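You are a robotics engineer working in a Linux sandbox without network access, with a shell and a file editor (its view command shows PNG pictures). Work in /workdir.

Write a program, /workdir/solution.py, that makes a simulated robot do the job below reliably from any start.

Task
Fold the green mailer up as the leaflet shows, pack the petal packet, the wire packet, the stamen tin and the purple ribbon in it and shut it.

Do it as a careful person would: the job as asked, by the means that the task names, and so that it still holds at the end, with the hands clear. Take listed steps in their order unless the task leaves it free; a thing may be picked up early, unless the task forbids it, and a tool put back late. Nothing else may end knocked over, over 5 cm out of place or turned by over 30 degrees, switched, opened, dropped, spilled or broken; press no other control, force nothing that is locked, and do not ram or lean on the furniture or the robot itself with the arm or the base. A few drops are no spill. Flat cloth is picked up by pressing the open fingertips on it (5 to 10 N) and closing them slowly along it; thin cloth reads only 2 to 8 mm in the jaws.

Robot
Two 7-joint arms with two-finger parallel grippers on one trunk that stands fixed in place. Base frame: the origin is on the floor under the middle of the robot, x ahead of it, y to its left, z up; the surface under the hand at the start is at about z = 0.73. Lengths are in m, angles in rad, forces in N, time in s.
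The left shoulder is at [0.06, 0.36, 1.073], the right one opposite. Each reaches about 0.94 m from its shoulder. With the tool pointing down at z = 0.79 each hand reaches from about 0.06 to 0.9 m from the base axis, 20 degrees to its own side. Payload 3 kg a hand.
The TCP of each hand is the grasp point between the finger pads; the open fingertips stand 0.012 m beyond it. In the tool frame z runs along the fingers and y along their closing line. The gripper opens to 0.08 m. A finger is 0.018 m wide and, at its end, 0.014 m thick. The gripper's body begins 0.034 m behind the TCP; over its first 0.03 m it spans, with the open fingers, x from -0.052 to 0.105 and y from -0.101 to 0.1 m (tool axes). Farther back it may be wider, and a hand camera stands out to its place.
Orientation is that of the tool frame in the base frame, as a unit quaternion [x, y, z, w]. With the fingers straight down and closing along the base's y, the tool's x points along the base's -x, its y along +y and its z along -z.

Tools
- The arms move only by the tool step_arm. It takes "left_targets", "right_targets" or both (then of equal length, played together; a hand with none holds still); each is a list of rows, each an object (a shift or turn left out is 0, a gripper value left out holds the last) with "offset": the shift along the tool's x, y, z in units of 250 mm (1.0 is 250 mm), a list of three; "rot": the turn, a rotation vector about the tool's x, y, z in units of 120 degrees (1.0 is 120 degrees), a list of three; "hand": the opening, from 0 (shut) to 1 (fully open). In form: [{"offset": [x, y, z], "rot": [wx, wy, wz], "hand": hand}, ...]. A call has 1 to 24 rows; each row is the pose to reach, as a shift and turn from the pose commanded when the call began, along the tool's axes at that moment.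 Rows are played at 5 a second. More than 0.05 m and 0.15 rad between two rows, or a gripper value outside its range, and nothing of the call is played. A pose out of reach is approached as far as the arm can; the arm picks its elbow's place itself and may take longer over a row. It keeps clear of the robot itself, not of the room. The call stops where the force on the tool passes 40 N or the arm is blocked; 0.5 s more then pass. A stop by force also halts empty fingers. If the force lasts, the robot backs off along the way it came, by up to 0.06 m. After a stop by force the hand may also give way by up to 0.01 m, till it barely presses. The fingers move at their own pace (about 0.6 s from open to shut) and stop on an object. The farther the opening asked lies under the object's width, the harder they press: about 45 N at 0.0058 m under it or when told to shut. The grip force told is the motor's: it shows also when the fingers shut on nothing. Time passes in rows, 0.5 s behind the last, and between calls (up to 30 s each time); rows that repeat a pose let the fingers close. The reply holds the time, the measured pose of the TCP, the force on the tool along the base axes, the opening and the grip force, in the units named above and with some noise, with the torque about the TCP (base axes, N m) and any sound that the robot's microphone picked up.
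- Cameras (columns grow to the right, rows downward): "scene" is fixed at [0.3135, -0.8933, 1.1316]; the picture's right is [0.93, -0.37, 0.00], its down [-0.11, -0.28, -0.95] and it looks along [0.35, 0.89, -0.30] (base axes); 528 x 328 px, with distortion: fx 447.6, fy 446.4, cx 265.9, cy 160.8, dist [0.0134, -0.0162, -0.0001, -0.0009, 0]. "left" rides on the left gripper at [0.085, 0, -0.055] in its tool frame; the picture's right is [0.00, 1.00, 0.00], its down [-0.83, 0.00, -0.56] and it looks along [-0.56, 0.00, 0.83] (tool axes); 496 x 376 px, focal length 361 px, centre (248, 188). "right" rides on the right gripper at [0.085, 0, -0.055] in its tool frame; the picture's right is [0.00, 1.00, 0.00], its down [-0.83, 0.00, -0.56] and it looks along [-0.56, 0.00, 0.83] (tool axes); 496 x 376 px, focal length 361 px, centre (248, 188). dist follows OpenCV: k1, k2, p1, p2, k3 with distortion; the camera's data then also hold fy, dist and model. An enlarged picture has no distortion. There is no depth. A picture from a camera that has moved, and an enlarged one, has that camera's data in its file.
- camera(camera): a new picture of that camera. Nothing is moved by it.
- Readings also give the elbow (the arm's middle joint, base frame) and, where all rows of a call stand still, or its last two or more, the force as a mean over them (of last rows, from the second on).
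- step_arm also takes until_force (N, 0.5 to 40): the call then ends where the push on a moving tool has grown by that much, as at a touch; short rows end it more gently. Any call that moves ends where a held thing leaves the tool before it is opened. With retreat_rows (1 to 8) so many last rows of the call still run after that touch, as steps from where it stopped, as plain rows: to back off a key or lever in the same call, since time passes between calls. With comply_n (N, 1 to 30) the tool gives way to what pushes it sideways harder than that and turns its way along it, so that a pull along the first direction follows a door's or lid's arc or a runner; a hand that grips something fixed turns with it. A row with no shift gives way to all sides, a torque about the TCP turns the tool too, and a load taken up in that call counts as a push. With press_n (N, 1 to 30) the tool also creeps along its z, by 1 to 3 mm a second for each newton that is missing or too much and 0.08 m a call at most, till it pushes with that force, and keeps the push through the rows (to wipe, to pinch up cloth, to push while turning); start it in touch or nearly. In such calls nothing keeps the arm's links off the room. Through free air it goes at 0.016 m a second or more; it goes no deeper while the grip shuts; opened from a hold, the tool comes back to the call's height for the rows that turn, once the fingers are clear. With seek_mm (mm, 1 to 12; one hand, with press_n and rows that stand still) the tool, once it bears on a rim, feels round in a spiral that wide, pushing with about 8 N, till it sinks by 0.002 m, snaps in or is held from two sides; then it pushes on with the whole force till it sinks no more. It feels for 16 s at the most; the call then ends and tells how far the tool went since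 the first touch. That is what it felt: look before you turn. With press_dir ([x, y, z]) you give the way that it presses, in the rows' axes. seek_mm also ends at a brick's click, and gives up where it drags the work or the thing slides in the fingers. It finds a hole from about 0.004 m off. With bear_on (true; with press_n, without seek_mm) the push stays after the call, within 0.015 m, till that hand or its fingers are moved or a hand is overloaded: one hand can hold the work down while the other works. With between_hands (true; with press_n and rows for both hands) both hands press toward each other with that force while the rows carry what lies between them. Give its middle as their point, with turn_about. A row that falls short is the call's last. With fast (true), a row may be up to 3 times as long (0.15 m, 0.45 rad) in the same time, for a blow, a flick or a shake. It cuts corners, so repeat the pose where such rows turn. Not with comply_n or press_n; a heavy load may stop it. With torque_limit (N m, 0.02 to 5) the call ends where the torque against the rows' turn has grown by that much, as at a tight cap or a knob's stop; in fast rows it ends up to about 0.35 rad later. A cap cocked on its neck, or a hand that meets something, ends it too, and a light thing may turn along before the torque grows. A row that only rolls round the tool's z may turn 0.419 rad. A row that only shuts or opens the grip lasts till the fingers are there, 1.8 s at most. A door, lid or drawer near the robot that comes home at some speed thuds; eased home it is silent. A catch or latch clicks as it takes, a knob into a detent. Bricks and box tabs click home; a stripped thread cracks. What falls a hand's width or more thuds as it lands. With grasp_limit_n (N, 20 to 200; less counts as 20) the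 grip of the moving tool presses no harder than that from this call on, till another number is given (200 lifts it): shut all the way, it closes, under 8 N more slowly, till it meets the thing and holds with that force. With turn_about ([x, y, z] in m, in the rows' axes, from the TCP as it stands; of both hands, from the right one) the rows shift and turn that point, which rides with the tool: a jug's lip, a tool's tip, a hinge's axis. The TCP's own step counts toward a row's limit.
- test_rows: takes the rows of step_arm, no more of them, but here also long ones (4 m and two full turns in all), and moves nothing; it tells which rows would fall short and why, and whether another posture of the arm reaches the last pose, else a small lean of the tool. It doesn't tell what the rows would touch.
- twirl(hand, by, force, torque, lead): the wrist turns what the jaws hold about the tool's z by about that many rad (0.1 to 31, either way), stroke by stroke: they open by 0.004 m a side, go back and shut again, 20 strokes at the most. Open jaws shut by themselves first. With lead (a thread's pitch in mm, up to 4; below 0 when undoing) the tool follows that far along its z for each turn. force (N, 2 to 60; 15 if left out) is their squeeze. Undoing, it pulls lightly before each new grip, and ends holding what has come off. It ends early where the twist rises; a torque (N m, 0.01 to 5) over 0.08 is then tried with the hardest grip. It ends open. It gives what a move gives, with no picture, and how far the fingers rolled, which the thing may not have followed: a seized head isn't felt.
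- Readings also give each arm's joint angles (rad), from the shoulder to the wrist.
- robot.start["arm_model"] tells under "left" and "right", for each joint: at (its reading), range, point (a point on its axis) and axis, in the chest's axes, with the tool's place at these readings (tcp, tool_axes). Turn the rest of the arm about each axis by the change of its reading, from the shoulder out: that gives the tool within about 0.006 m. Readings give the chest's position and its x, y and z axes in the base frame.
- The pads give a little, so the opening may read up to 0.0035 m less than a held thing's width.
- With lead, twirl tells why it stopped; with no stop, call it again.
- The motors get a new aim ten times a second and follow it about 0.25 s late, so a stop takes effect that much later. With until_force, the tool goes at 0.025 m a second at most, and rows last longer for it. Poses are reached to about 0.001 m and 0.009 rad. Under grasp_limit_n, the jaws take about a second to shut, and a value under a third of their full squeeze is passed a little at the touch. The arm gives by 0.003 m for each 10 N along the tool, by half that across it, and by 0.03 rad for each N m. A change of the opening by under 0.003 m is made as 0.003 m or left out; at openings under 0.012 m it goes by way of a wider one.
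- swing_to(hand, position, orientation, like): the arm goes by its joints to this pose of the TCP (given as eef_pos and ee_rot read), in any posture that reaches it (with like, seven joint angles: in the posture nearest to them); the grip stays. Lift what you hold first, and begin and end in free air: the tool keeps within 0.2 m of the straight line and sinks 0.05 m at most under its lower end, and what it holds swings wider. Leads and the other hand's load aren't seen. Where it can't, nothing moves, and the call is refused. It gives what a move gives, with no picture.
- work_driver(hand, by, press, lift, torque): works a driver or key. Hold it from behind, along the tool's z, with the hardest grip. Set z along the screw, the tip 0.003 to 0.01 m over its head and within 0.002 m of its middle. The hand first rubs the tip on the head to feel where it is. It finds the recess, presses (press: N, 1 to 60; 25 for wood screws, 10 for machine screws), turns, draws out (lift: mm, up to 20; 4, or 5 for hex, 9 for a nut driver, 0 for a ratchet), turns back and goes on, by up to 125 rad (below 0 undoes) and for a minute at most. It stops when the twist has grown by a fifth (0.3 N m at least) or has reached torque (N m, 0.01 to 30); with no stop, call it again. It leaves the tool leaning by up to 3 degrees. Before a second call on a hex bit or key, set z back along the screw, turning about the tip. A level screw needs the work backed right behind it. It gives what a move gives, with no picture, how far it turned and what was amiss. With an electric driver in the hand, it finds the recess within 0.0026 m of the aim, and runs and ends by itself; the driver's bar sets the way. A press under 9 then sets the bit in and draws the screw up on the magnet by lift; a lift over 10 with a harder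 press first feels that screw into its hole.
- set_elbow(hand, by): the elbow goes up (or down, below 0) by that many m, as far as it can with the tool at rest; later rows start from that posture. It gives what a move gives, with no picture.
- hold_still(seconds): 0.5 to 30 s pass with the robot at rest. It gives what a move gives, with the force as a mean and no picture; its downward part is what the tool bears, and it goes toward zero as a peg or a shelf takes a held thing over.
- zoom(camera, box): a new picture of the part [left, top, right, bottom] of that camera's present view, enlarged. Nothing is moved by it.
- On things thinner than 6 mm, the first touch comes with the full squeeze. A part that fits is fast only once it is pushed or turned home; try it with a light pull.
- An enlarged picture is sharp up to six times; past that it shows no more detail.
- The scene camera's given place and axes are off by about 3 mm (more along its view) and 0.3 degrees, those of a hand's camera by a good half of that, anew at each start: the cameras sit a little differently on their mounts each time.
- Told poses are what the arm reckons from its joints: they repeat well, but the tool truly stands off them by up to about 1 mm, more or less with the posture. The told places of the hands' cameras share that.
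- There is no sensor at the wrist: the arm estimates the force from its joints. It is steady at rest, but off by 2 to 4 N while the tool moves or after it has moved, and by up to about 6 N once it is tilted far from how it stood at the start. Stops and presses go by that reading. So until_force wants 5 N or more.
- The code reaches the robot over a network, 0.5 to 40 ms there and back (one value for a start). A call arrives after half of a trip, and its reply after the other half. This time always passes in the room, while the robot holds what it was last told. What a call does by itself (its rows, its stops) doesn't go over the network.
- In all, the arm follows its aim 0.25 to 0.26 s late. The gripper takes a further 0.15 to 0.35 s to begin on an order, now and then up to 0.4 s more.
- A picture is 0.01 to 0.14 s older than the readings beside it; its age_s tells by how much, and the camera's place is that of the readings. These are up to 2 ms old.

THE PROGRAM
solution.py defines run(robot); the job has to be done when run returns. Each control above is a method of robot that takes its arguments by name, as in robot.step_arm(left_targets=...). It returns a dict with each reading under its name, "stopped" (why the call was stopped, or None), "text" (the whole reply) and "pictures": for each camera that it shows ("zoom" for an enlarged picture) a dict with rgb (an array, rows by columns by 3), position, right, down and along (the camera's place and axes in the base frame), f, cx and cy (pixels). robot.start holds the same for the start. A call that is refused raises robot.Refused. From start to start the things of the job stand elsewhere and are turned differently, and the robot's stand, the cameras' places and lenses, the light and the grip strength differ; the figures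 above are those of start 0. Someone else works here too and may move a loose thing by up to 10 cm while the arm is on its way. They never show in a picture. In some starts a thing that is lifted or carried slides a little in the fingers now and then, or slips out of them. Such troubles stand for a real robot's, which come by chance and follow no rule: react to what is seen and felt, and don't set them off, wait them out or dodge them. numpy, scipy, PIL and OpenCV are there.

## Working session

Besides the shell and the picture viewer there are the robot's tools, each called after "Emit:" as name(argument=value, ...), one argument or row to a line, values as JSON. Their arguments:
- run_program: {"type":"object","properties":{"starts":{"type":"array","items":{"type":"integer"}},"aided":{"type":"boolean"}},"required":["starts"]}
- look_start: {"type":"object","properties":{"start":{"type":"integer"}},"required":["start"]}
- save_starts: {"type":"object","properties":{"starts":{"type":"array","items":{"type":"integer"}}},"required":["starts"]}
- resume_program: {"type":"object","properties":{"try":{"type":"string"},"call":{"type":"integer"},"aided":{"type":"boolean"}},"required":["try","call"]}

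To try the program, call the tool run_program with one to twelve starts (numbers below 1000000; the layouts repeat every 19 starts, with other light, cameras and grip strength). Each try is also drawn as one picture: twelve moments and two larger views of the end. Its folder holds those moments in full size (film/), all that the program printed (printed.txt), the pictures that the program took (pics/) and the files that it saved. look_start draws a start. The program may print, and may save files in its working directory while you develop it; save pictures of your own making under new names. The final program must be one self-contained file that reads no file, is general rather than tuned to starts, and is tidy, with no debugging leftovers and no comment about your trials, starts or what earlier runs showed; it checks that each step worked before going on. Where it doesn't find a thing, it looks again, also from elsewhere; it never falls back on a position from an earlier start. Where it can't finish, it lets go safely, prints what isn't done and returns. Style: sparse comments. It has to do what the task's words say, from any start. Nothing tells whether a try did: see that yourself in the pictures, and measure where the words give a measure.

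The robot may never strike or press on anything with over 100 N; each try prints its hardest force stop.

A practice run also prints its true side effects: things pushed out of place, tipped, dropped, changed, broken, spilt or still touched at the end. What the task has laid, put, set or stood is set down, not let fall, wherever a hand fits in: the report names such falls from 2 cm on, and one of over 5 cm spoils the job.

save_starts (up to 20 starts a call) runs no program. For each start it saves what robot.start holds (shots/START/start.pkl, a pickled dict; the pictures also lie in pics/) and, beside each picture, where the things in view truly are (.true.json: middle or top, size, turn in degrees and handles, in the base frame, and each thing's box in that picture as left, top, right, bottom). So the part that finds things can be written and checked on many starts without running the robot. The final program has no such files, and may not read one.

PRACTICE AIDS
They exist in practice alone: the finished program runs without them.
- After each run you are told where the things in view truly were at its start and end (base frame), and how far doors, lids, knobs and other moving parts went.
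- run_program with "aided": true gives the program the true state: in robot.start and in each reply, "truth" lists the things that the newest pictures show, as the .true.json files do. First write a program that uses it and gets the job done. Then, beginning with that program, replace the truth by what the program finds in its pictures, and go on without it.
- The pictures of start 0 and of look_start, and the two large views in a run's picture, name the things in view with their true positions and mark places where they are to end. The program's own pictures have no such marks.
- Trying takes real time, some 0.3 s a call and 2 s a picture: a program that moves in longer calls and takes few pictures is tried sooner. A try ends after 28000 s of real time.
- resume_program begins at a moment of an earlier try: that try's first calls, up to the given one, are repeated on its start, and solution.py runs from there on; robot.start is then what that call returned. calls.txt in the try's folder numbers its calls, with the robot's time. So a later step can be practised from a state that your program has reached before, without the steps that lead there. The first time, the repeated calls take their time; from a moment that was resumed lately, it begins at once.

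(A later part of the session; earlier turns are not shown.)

```bash
cd /workdir; ls; ls dev; wc -l dev/*.py; cat dev/b
```

```text
__pycache__
dev
pics
runs
shots
solution.py
start0
aid.py
b
core.py
dry.py
e1.py
e10.py
e2.py
e3.py
e4.py
e5.py
e6.py
e7.py
e8.py
e9.py
eyes.py
geo.py
job.py
kin.py
last
leaflets.json
lib0.py
lib1.py
main.py
mk
model.py
off.py
ortho.png
poses.json
sheet
sv.py
x1.py
x2.py
x3.py
x4.py
x5.py
x6.py
  103 dev/aid.py
  158 dev/core.py
   35 dev/dry.py
   20 dev/e1.py
   43 dev/e10.py
   24 dev/e2.py
   30 dev/e3.py
   27 dev/e4.py
   32 dev/e5.py
   31 dev/e6.py
   30 dev/e7.py
   27 dev/e8.py
   10 dev/e9.py
  198 dev/eyes.py
   99 dev/geo.py
  345 dev/job.py
   48 dev/kin.py
   79 dev/lib0.py
   12 dev/lib1.py
   40 dev/main.py
   49 dev/model.py
   11 dev/off.py
   45 dev/sv.py
   65 dev/x1.py
   38 dev/x2.py
    2 dev/x3.py
    7 dev/x4.py
   29 dev/x5.py
    5 dev/x6.py
 1642 total
#!/bin/bash
cd /workdir; (cat dev/core.py dev/model.py dev/eyes.py dev/job.py dev/aid.py dev/main.py $2; echo "STEPS=[$1]") > solution.py; python3 -m py_compile solution.py
```

```bash
cd /workdir; cat dev/core.py dev/model.py
```

```text
"""Fold the green mailer, pack the four things into it and shut it.

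Lengths are in mm and angles in degrees. The mailer's frame has its origin on the table under the middle of
the floor panel, u toward the lid, v to the left and z up.
"""
import re
from collections import namedtuple

import cv2
import numpy as np
from scipy import ndimage
from scipy.spatial.transform import Rotation

HANDS = ('left', 'right')
DOWN = np.diag([-1., 1., -1.])
MIRROR = np.diag([1., -1., 1.])
UP = np.array([0., 0., 1.])
CARD = 3.
TABLE = 730.
CAMERA = (85, 0, -55)
SHOULDERS = {'left': np.array([60., 360., 1073.]), 'right': np.array([60., -360., 1073.])}

Pose = namedtuple('Pose', 'p R gap')


class Setback(Exception):
    """A step did not have its effect."""


def vec(*a):
    return np.array(a, float)


def cs(angle):
    return np.cos(np.radians(angle)), np.sin(np.radians(angle))


def turn(axis, angle):
    x, y, z = axis
    K = np.array([[0, -z, y], [z, 0, -x], [-y, x, 0.]])
    c, s = cs(angle)
    return np.eye(3) + s * K + (1 - c) * K @ K


def attitude(yaw, back=0., left=0.):
    """Fingers down, camera toward -u, then turned by yaw and leant with the wrist toward +u and +v."""
    return turn((0, 1, 0), back) @ turn((1, 0, 0), -left) @ turn(UP, yaw) @ DOWN


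def place(point, R, gap=0., spot=(0, 0, 12)):
    """The pose that brings a spot of the tool to a point."""
    return Pose(vec(*point) - R @ vec(*spot), R, gap)


def shifted(pose, *by, gap=None):
    return Pose(pose.p + vec(*by), pose.R, pose.gap if gap is None else gap)


def drawn_back(pose, by, gap=None):
    return shifted(pose, *(-by * pose.R[:, 2]), gap=gap)


def tip_corners(pose, fingers=(1, -1)):
    corners = [(x, f * (pose.gap / 2 + y), z) for f in fingers for y in (0, 13)
               for x, z in ((-9, 8), (-6, 12), (6, 12), (9, 8))]
    return pose.p + np.array(corners) @ pose.R.T


def against(pose, point, normal, fingers=(1, -1)):
    """The pose moved along a plane's normal until the fingertips just touch the plane."""
    return shifted(pose, *(-((tip_corners(pose, fingers) - point) @ normal).min() * normal))


def at_height(pose, z):
    return against(pose, z * UP, UP)


def lean_and_yaw(R, hand):
    """Splits an attitude, with the yaw counted within the range of that hand's wrist."""
    axis = np.cross(UP, -R[:, 2])
    size = np.linalg.norm(axis)
    lean = axis * np.arctan2(size, -R[2, 2]) / max(size, 1e-9)
    flat = Rotation.from_rotvec(-lean).as_matrix() @ R @ DOWN
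    middle = -80 if hand == 'left' else 70
    return lean, (np.degrees(np.arctan2(flat[1, 0], flat[0, 0])) - middle + 180) % 360 - 180 + middle


class Arms:
    """The robot's two hands, in the base frame."""

    def __init__(self, robot):
        self.robot = robot
        self.reply = robot.start
        self.sounds = []
        self.aim = {h: self.pose(h) for h in HANDS}

    def call(self, control, **arguments):
        reply = getattr(self.robot, control)(**arguments)
        if 'left_eef_pos' in reply:
            self.reply = reply
            self.sounds += re.findall('click|thud', ''.join(re.findall('heard: .*', reply['text'])))
        return reply

    def pose(self, hand):
        r = self.reply
        return Pose(vec(*r[hand + '_eef_pos']) * 1e3, Rotation.from_quat(r[hand + '_ee_rot']).as_matrix(),
                    r[hand + '_gripper_width'] * 1e3)

    def force(self, hand):
        return vec(*self.reply[hand + '_contact_force'])

    def wait(self, seconds):
        self.call('hold_still', seconds=seconds)

    def rows(self, hand, way, step):
        rows, last = [], self.aim[hand]
        for pose in way:
            (lean0, yaw0), (lean1, yaw1) = lean_and_yaw(last.R, hand), lean_and_yaw(pose.R, hand)
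            angle = np.hypot(np.degrees(np.linalg.norm(lean1 - lean0)), yaw1 - yaw0)
            n = max(1, int(np.ceil(max(np.linalg.norm(pose.p - last.p) / step, angle / 8))))
            for t in np.arange(1, n + 1) / n:
                R = Rotation.from_rotvec(lean0 + t * (lean1 - lean0)).as_matrix() @ turn(UP, yaw0 + t * (yaw1 - yaw0))
                rows.append(Pose(last.p + t * (pose.p - last.p), R @ DOWN, last.gap + t * (pose.gap - last.gap)))
            last = pose
        return rows

    def move(self, ways, step=45., slips=False, **options):
        """Plays each hand's list of poses; raises Setback where a hand is stopped or falls short."""
        plan = {h: self.rows(h, way, step) for h, way in ways.items()}
        n = max(map(len, plan.values()))
        plan = {h: rows + rows[-1:] * (n - len(rows)) for h, rows in plan.items()}
        first = 0
        while first < n:
            targets = {}
            for h, rows in plan.items():
                p, R, _ = self.aim[h]
                targets[h + '_targets'] = [
                    {'offset': (R.T @ (row.p - p) / 250).tolist(),
                     'rot': (np.degrees(Rotation.from_matrix(R.T @ row.R).as_rotvec()) / 120).tolist(),
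                     'hand': float(np.clip(row.gap / 80, 0, 1))} for row in rows[first:first + 20]]
            stopped = self.call('step_arm', **targets, **options)['stopped']
            for h, rows in plan.items():
                self.aim[h] = rows[first:first + 20][-1]
            if stopped:
                for h in HANDS if 'now the measured' in stopped else plan:
                    self.aim[h] = self.pose(h)._replace(gap=self.aim[h].gap)
                if slips and 'held thing left' in stopped:
                    first += int(re.search(r'row (\d+)', stopped)[1]) - 1
                    slips += 1
                    if slips < 6:
                        continue
                raise Setback('a hand was stopped: ' + stopped[:90])
            for h in plan:
                if np.linalg.norm(self.aim[h].p - self.pose(h).p) > 9 + .5 * np.linalg.norm(self.force(h)):
                    raise Setback('the %s hand fell short' % h)
            first += 20


EAR = [(59.5, 92.5), (112, 92.5), (111, 119), (96.5, 145), (64, 145), (59.5, 140)]
WING = [(117.5, 84.5), (217.5, 84.5), (200.5, 133.5), (164, 133.5), (143, 121), (127, 108), (119, 95)]
TUCK = [(224, -80), (254, -80), (265, -77), (273, -69), (276, -58), (276, 58), (273, 69), (265, 77), (254, 80),
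        (224, 80)]
INNER = [(-54, 160.5), (54, 160.5), (50.5, 217), (-50.5, 217)]
Panel = namedtuple('Panel', 'parent hinge outward outline')


def oblong(u0, u1, v0, v1):
    return [(u0, v0), (u1, v0), (u1, v1), (u0, v1)]


def blank_panels():
    panels = {'floor': (None, 0, (1, 0), oblong(-56.5, 56.5, -96, 96)),
              'front': ('floor', 56.5, (-1, 0), oblong(-114.5, -56.5, -92.5, 92.5)),
              'back': ('floor', 56.5, (1, 0), oblong(56.5, 114.5, -92.5, 92.5)),
              'lid': ('back', 114.5, (1, 0), oblong(114.5, 224, -84.5, 84.5)),
              'tuck': ('lid', 224, (1, 0), TUCK)}
    for side, s in zip(HANDS, (1, -1)):
        for name, parent, hinge, outline in (
                ('front ear', 'front', 92.5, [(-u, v) for u, v in EAR]), ('back ear', 'back', 92.5, EAR),
                ('wing', 'lid', 84.5, WING), ('outer', 'floor', 96, oblong(-58, 58, 96, 154)),
                ('top', side + ' outer', 154, oblong(-54, 54, 154, 160.5)), ('inner', side + ' top', 160.5, INNER)):
            panels[side + ' ' + name] = (parent, hinge, (0, s), [(u, v * s) for u, v in outline])
    return {name: Panel(parent, hinge, vec(*out, 0), np.array(outline, float))
            for name, (parent, hinge, out, outline) in panels.items()}


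PANELS = blank_panels()


def panel_frames(folds):
    """For each panel, the turn and shift that take its flat (u, v, 0) to the mailer's frame."""
    frames = {'floor': (np.eye(3), CARD / 2 * UP)}
    for name, panel in PANELS.items():
        if panel.parent:
            R0, t0 = frames[panel.parent]
            R = turn(np.cross(panel.outward, UP), folds.get(name, 0))
            hinge = panel.hinge * panel.outward
            frames[name] = R0 @ R, t0 + R0 @ (hinge - R @ hinge)
    return frames


def on_panel(name, folds, u, v, inward=0.):
    """A point of a panel, and the normal of the panel's outer face."""
    R, t = panel_frames(folds)[name]
    return R @ vec(u, v, inward) + t, -R[:, 2]
```

```bash
cd /workdir; cat dev/job.py
```

```text
class Job:
    """Strokes are written for the right hand working and the left one holding; side mirrors them."""

    def __init__(self, robot):
        self.arms = Arms(robot)
        self.box = Mailer((480, -180, TABLE), 0)
        self.mounts = {hand: np.zeros(6) for hand in HANDS}
        self.side = 'right'

    def hand(self, role):
        return self.side if role == 'work' else HANDS[self.side == 'left']

    def flip(self):
        return MIRROR if self.side == 'left' else np.eye(3)

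    def to_base(self, pose):
        F, A = self.flip(), self.box.axes
        return Pose(self.box.origin + A @ F @ pose.p, A @ F @ pose.R @ F, pose.gap)

    def to_box(self, pose):
        F, A = self.flip(), self.box.axes
        return Pose(F @ A.T @ (pose.p - self.box.origin), F @ A.T @ pose.R @ F, pose.gap)

    def where(self, role):
        return self.to_box(self.arms.pose(self.hand(role)))

    def aim(self, role):
        return self.to_box(self.arms.aim[self.hand(role)])

    def force(self, role):
        return self.flip() @ self.box.axes.T @ self.arms.force(self.hand(role))

    def go(self, step=45., work=None, hold=None, **options):
        self.arms.move({self.hand(role): [self.to_base(p) for p in way]
                        for role, way in (('work', work), ('hold', hold)) if way}, step, **options)

    def over(self, role, pose, height):
        """A way to a pose that crosses at no less than a height."""
        now = self.aim(role)
        return [shifted(now, 0, 0, max(0, height - now.p[2])), shifted(pose, 0, 0, max(0, height - pose.p[2])), pose]

    def around(self, role, pose, height=100):
        """A way to a pose on which the hand turns well in front of the raised lid."""
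        way = self.over(role, pose, height)
        return way[:1] + [shifted(p, min(0, -72 - p.p[0]), 0, 0) for p in way[:2]] + way[1:]

    def downward(self, role):
        """The way to aim so that a pressing arm pushes straight down: it spreads away from its shoulder."""
        hand = self.hand(role)
        inward = (SHOULDERS[hand] - self.arms.aim[hand].p) * (1, 1, 0)
        return self.flip() @ self.box.axes.T @ (.38 * inward / np.linalg.norm(inward) - UP)

    def press(self, role, force, reach=20, way=None, **options):
        """Lowers a hand by small steps until it meets this much more force."""
        before, way, gone = self.force(role)[2], self.downward(role) if way is None else way, 0.
        while gone < reach:
            missing = force + before - self.force(role)[2]
            if missing < .15 * force:
                return
            step = max(1.5, missing / 2.8)
            self.go(2., **{role: [shifted(self.aim(role), *(step * way))]}, **options)
            gone += step
        raise Setback('the %s hand met nothing' % self.hand(role))

    def pin(self, role, pose, force=20):
        self.go(**{role: self.over(role, pose, 120)})
        self.go(**{role: [shifted(at_height(pose, CARD + 3), *(-3 * (self.downward(role) + UP)))]})
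        self.press(role, force)

    def let_up(self, role):
        self.go(**{role: [shifted(self.aim(role), *(-8 * self.downward(role))), shifted(self.aim(role), 0, 0, 25)]})

    def view(self, hand):
        return View(self.arms.call('camera', camera=hand)['pictures'][hand], self.mounts[hand])

    def watching(self, hand):
        """The pose from which a hand sees the whole mailer from its own side."""
        s, (x, y, _) = 1 if hand == 'left' else -1, self.box.origin
        return place((np.clip(x + 40, 440, 620), y + 340 * s, TABLE + 330), attitude(-90 * s, 0, 16.5 * s), 80, CAMERA)

    def stand_by(self, *hands):
        self.arms.move({h: [shifted(self.arms.aim[h], 0, 0, max(0, TABLE + 250 - self.arms.aim[h].p[2]))]
                        + [self.watching(h)] * 2 for h in hands})

    def pinch_up_front(self):
        """One finger pins the floor, the other grips the front edge, and the hand rolls back on its heel."""
        self.side = 'left' if np.linalg.norm((self.box.origin - SHOULDERS['left'])[:2]) < 740 else 'right'
        gap, v = 65, -40

        def before_edge(u, z):
            return at_height(place((u, v, 0), attitude(90, -2.4), gap, (0, gap / 2, 12)), z)

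        self.go(work=self.over('work', before_edge(-121, 25), 120) + [before_edge(-121, 4)])
        self.press('work', 5, 10)
        level = tip_corners(self.where('work'), (-1,))[:, 2].min() - CARD
        self.go(1.5, work=[before_edge(-119, level + .6), before_edge(-112.5, level + .6)])
        way = self.downward('work')

        def rolled(angle):
            heel = vec(gap - 99.5, v, level) + (10 + .07 * angle) * way
            return place(heel, attitude(90, angle), gap - 7 - .2 * angle, (0, -gap / 2 - 13, 12))

        self.go(1.3, work=[rolled(-1.1)._replace(gap=gap)])
        self.go(work=[rolled(-1.1)], grasp_limit_n=20)
        self.go(work=[rolled(a) for a in (-.8, -.5, -.2, .1, .5, 1, 1.7, 2.5, 4, 6, 8, 10, 13, 16, 19, 22, 25, 28)])
        self.arms.wait(4)
        last = rolled(28)
        self.go(work=[shifted(last, 0, 0, 20)] * 2 + [shifted(last, -8, 0, 26, gap=80)] * 3
                + [shifted(last, -20, 0, 55, gap=80)], grasp_limit_n=200)

    def overfold_front(self, gap=30, lean=22):
        self.side = 'left'
        R, spot = attitude(90, 1.5, -lean), (0, -gap / 2 - 13, 12)

        def on_edge(angle):
            point, _ = on_panel('front', {'front': angle}, -113, -74, -1.5)
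            return at_height(place(point, R, gap, spot), max(point[2] - 12, 2))

        def on_face(angle):
            point, normal = on_panel('front', {'front': angle}, -105, -74, -1.5)
            return against(place(point, R, gap, spot), point, normal)

        start = min(self.box.folds['front'], 82)
        ready = shifted(on_edge(start), -10, 0, 0)
        self.go(work=self.over('work', shifted(ready, 0, 0, 15), 90))
        self.pin('hold', place((15, 58, 70), attitude(0, 10), 80))
        self.go(8., work=[ready])
        self.go(work=[on_edge(a) for a in np.arange(start, 90, 8)] + [on_face(a) for a in range(90, 151, 10)])
        self.arms.wait(5)
        self.go(work=[on_face(a) for a in (135, 120, 105, 90, 75, 60)] + [shifted(on_face(60), -5, 0, 55)])
        self.let_up('hold')

    @staticmethod
    def on_front_wall(angle, gap=0., v=60, lean=30):
        """The holding hand's grip on the front wall."""
        point, _ = on_panel('front', {'front': angle}, -85.5 - lean / 2, v)
        return place(point, attitude(-90, angle - 90, lean), gap, (0, 0, 0))

    def grip_front(self, angle, gap=44, **where):
        grip = self.on_front_wall(angle, gap, **where)
        self.go(hold=self.around('hold', drawn_back(grip, 45)) + [grip])
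        self.go(hold=[grip._replace(gap=0)], grasp_limit_n=200)
        if not 1 < self.arms.pose(self.hand('hold')).gap < 5:
            raise Setback('the front wall is not in the jaws')

    def release_front(self, gap=40):
        grip = self.aim('hold')._replace(gap=gap)
        self.go(hold=[grip])
        self.go(hold=[drawn_back(grip, 55)])

    def crease_back(self):
        """The lid is pinned to the table while the floor is swung over it by the front wall."""
        def swung(angle):
            c, s = cs(angle)
            return shifted(self.on_front_wall(max(82, angle - 6)), 113 * (1 - c), 0, 114 * s)

        self.pin('work', place((150, -60, 70), attitude(180, 12, -15)))
        self.go(hold=[swung(a) for a in range(0, 109, 6)])
        self.arms.wait(8)
        self.go(hold=[swung(a) for a in range(100, 59, -8)])
        self.let_up('work')
        self.stand_by(self.side)
        self.go(hold=[swung(a) for a in (52, 42, 32, 22, 12, 5, 0)] + [self.on_front_wall(65)])

    def overfold_back(self):
        self.side = 'right'
        v = 10

        def on_face(angle):
            point, normal = on_panel('back', {'back': angle}, 106.5, v, -1.5)
            return against(place(point, attitude(180, max(0, 128 - angle)), 0, (-7, 0, 11)), point, normal)

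        u, _, z = on_panel('tuck', self.box.folds, 276, 0)[0]
        u = max(u, 110)
        self.pin('hold', place((0, 178, 70), attitude(-90, 0, 15), 80))
        self.go(work=self.over('work', place((u + 65, v, z + 25), attitude(180)), z + 45))
        self.go(20., work=[place((u + 62, v, z - 75), attitude(180)), place((175, v, 80), attitude(180, 8)),
                           place((120, v, 52), attitude(180, 25))]
                + [on_face(a) for a in (88, 96, 104, 112, 120, 128, 136, 142, 147, 151, 154, 157, 160)])
        self.arms.wait(8)
        self.go(work=[on_face(a) for a in range(148, 87, -10)] + [place((125, v, 52), attitude(180, 28)),
                place((170, v, 80), attitude(180, 8)), place((170, v, 250), attitude(180))])
        self.let_up('hold')

    def shift_box(self, origin):
        """Slides the mailer by the front wall and squares it up: sideways first, then forward or back."""
        grip, start, way = self.on_front_wall(85), (self.box.origin.copy(), self.box.heading), []
        for t in np.linspace(0, 1, 9):
            self.box.origin = start[0] + (origin - start[0]) * (t * t, min(1, 2 * t), 0)
            self.box.heading = start[1] * (1 - t)
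            way.append(self.to_base(shifted(grip, 0, 0, 3 * (0 < t < 1))))
        self.arms.move({self.hand('hold'): way}, 20)

    def fold_back_ear(self):
        def on_ear(angle):
            point, normal = on_panel('right back ear', {'back': 90, 'right back ear': angle}, 81,
                                     np.interp(angle, (-40, -10), (-136, -131)), -1.5)
            R = turn(UP, -np.clip(angle, 0, 90)) @ attitude(90, np.interp(angle, (-30, -5), (-8, 0)),
                                                            -np.interp(angle, (53, 88, 150), (38, 23, 28)))
            gap = np.interp(angle, (-30, 0, 35), (0, 34, 80))
            return against(place(point, R, gap, (0, gap / 2 + 13, 10)), point, normal, (1,))

        start = min(self.box.folds['right back ear'], 40) - 14
        self.go(work=self.over('work', drawn_back(on_ear(start), 60), 100) + [on_ear(start)])
        self.go(work=[on_ear(a) for a in np.linspace(start, 160, 21)[1:]], slips=True)
        self.arms.wait(6)
        self.go(work=[on_ear(a) for a in (140, 120, 100, 80, 65)] + [shifted(on_ear(65), 0, -20, 65)])

    def fold_front_ear(self):
        def on_ear(angle):
            point, normal = on_panel('right front ear', {'front': 88, 'right front ear': angle}, -78, -134, -1.5)
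            return against(place(point, attitude(0), 80, (0, 46.5, 12)), point, normal, (1,))

        self.go(work=self.over('work', on_ear(-25), 90))
        self.go(work=[on_ear(a) for a in range(-10, 147, 12)])
        self.arms.wait(6)
        self.go(work=[on_ear(a) for a in (130, 110, 90, 65)] + [shifted(on_ear(65), 0, -20, 65)])

    def raise_side(self, far):
        """The box is tipped to get a finger under the side, which is then rolled over the ears and pinched home."""
        def tipped(pose, angle):
            X, pivot = turn((1, 0, 0), -angle), vec(0, far, 0)
            return Pose(pivot + X @ (pose.p - pivot), X @ pose.R, pose.gap)

        def under_edge(outer, tip=0.):
            point, _ = on_panel('right inner', {'right outer': outer}, -8, -217, -1.5)
            return place(tipped(Pose(point, DOWN, 0), tip).p, attitude(0, 0, -30), 0, (0, 13, 0))

        def on_face(outer):
            point, normal = on_panel('right inner', {'right outer': outer}, -8, -204.5, -1.5)
            return against(place(point, attitude(0, 0, -30), 0, (0, 13, 12)), point, normal, (1,))

        grip, tip = self.on_front_wall(88), np.degrees(70 / (217 + far))
        below = shifted(under_edge(0, tip), 0, 0, -16)
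        self.go(work=self.over('work', shifted(below, 0, -25, 0), 100))
        self.go(8., hold=[tipped(grip, tip * t) for t in (.2, .4, .6, .8, 1)])
        self.go(10., work=[below, under_edge(0, tip)])
        steps = np.linspace(0, 1, 8)[1:]
        self.go(work=[under_edge(36 * t, tip * (1 - t)) for t in steps], hold=[tipped(grip, tip * (1 - t)) for t in steps])
        self.go(work=[under_edge(a) for a in (42, 48, 54)] + [on_face(a) for a in range(60, 91, 6)])

    def lock_side(self):
        """The inner wall is rolled over the ears and, between the loose jaws, pressed home with the palm."""
        def rolled(roll):
            top = min(.8 * roll, 75)
            folds = {'right outer': 90, 'right top': top, 'right inner': roll - top}
            reach = np.interp(roll, (30, 90, 170), (204.5, 189, 200))
            point, normal = on_panel('right inner', folds, -8, -reach, -1.5)
            R = attitude(0, 0, -np.interp(roll, (0, 50, 110), (30, 25, 0)))
            gap = min(56, .75 * roll, 2 * point[1] + 194 if roll > 120 else 56)
            spot = (0, gap / 2 + np.interp(roll, (30, 90), (13, 0)), 12)
            return against(place(point, R, gap, spot), point, normal, (1,))

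        for seq in(range(10,61,10),(70,80,90),(100,110,120),(130,140,150)):
            self.go(work=[rolled(a) for a in seq], slips=True)
        self.seat_tabs()

    def seat_tabs(self):
        astride = place((-8, -92.7, 22), attitude(0), 10.2)
        self.arms.sounds.clear()
        def closed_to(gap):
            return place((-8, -98 + max(gap, 10) / 2, 22 + .15 * gap), attitude(0), gap)

        self.go(work=[closed_to(38)], slips=True)
        for g in (32,26,20,14,8,2):
            self.go(work=[closed_to(g)], slips=True)
        if 'click' not in self.arms.sounds:
            self.go(work=[astride], slips=True)
            self.press('work', 22, slips=True)
        for _ in range(5):
            if 'click' in self.arms.sounds:
                break
            self.arms.wait(1)
        if 'click' not in self.arms.sounds:
            raise Setback('the tabs did not click')
        self.go(work=[astride._replace(gap=self.aim('work').gap)], slips=True)
        self.go(work=[astride._replace(gap=30)])
        self.go(work=[shifted(astride, 0, 0, 70, gap=30)])

    def swap(self):
        """The working hand takes over the front wall."""
        self.release_front()
        self.go(hold=[place((-72, 250, 120), attitude(-45), 80)])
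        self.side = HANDS[self.side == 'left']
        self.grip_front(88)

    def fold_tuck(self):
        """The holding hand's body stops the lid while the tuck is pushed over it."""
        def on_tuck(lid, tuck):
            point, normal = on_panel('tuck', {'back': 89, 'lid': lid, 'tuck': tuck}, 262, -45, -1.5)
            R = attitude(90, np.interp(tuck, (0, 100), (10, -20)), -28)
            return against(place(point, R, 0, (0, 13, 12)), point, normal)

        self.go(work=self.over('work', on_tuck(-12, 0), 250))
        self.go(15., work=[on_tuck(0, 0), on_tuck(13, 0)])
        for seq in((10,20),(30,40),(50,60),(70,80),(88,95)):
            self.go(work=[on_tuck(13, a) for a in seq])
        self.arms.wait(6)
        self.go(work=[on_tuck(13 * t, 55 + 40 * t) for t in (.8, .6, .4, .2, 0)] + [shifted(on_tuck(0, 55), 0, 0, 45)])

    def fold_wing(self):
        """A level hand sweeps the wing round and squeezes it against the lid."""
        def on_wing(angle):
            point, normal = on_panel('right wing', {'back': 89, 'right wing': angle}, 178, -122, -1.5)
            gap = np.interp(angle, (45, 90), (10, 45))
            if angle > 90:
                gap = 60.5 - point[0] + np.interp(angle, (90, 140), (6, -2))
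            spot = (0, -gap / 2 - np.interp(angle, (70, 110), (13, 0)), 12)
            return against(place(point, attitude(-90, 0, -80), gap, spot), point, normal, (-1,))

        ready = shifted(on_wing(0), 18, 0, 0)
        self.go(work=[shifted(self.aim('work'), 0, -200 - self.aim('work').p[1], 0),
                      place((20, -190, 190), ready.R, ready.gap), shifted(ready, 0, -45, 0), ready])
        for seq in(range(0,41,10),range(50,91,10),range(100,131,10),(138,145,151,157)):
            self.go(work=[on_wing(a) for a in seq], slips=True)
        self.arms.wait(8)
        self.go(work=[on_wing(a) for a in (140, 125, 110, 95, 85)] + [shifted(on_wing(85), 0, -45, 0)], slips=True)

    def steady_box(self):
        """The holding hand bears on the top of its side wall, clear of the lid's way."""
        above = place((0, 94.5, 65), attitude(90, 0, 82), 78, (-9, 0, 8))
        self.go(hold=[shifted(above, 0, 30, 30), above])
        self.press('hold', 26, 22, -UP)

    def close_lid(self):
        """The front finger curls the tuck in behind the front wall, the rear one follows on the lid."""
        def on_tuck(lid, tuck):
            point, normal = on_panel('tuck', {'back': 89, 'lid': lid, 'tuck': tuck}, 256, -22, -1.5)
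            return against(place(point, attitude(90, min(0, 49 - lid), -18), 48, (0, 24, 12)), point, normal, (1,))

        def on_lid(lid):
            point, normal = on_panel('lid', {'back': 89, 'lid': lid}, 186, -22, -1.5)
            return against(place(point, attitude(90, -18, -18), 80, (0, -40, 12)), point, normal, (-1,))

        lid, tuck = self.box.folds['lid'], self.box.folds['tuck']
        first = on_tuck(lid, tuck)
        self.go(work=[shifted(self.aim('work'), 0, -60, 60), place((30, -200, 240), first.R, 48),
                      shifted(first, 8, 0, 35), shifted(first, 3, 0, 5)])
        for seq in(range(0,21,5),range(25,41,5),(44,48,52,56),(59,62),(65,68),(71,)):
            self.go(work=[on_tuck(a, np.interp(a, (0, 15, 54, 64, 74), (tuck, tuck + 8, 113, 113, 101))) for a in seq], slips=True)
        self.go(8., work=[on_lid(72)], slips=True)
        self.go(work=[on_lid(a) for a in (75, 78, 81, 84, 87, 89, 91, 92)])
        self.arms.wait(8)
        self.go(10., work=[shifted(on_lid(92), 0, 0, 60)])
```

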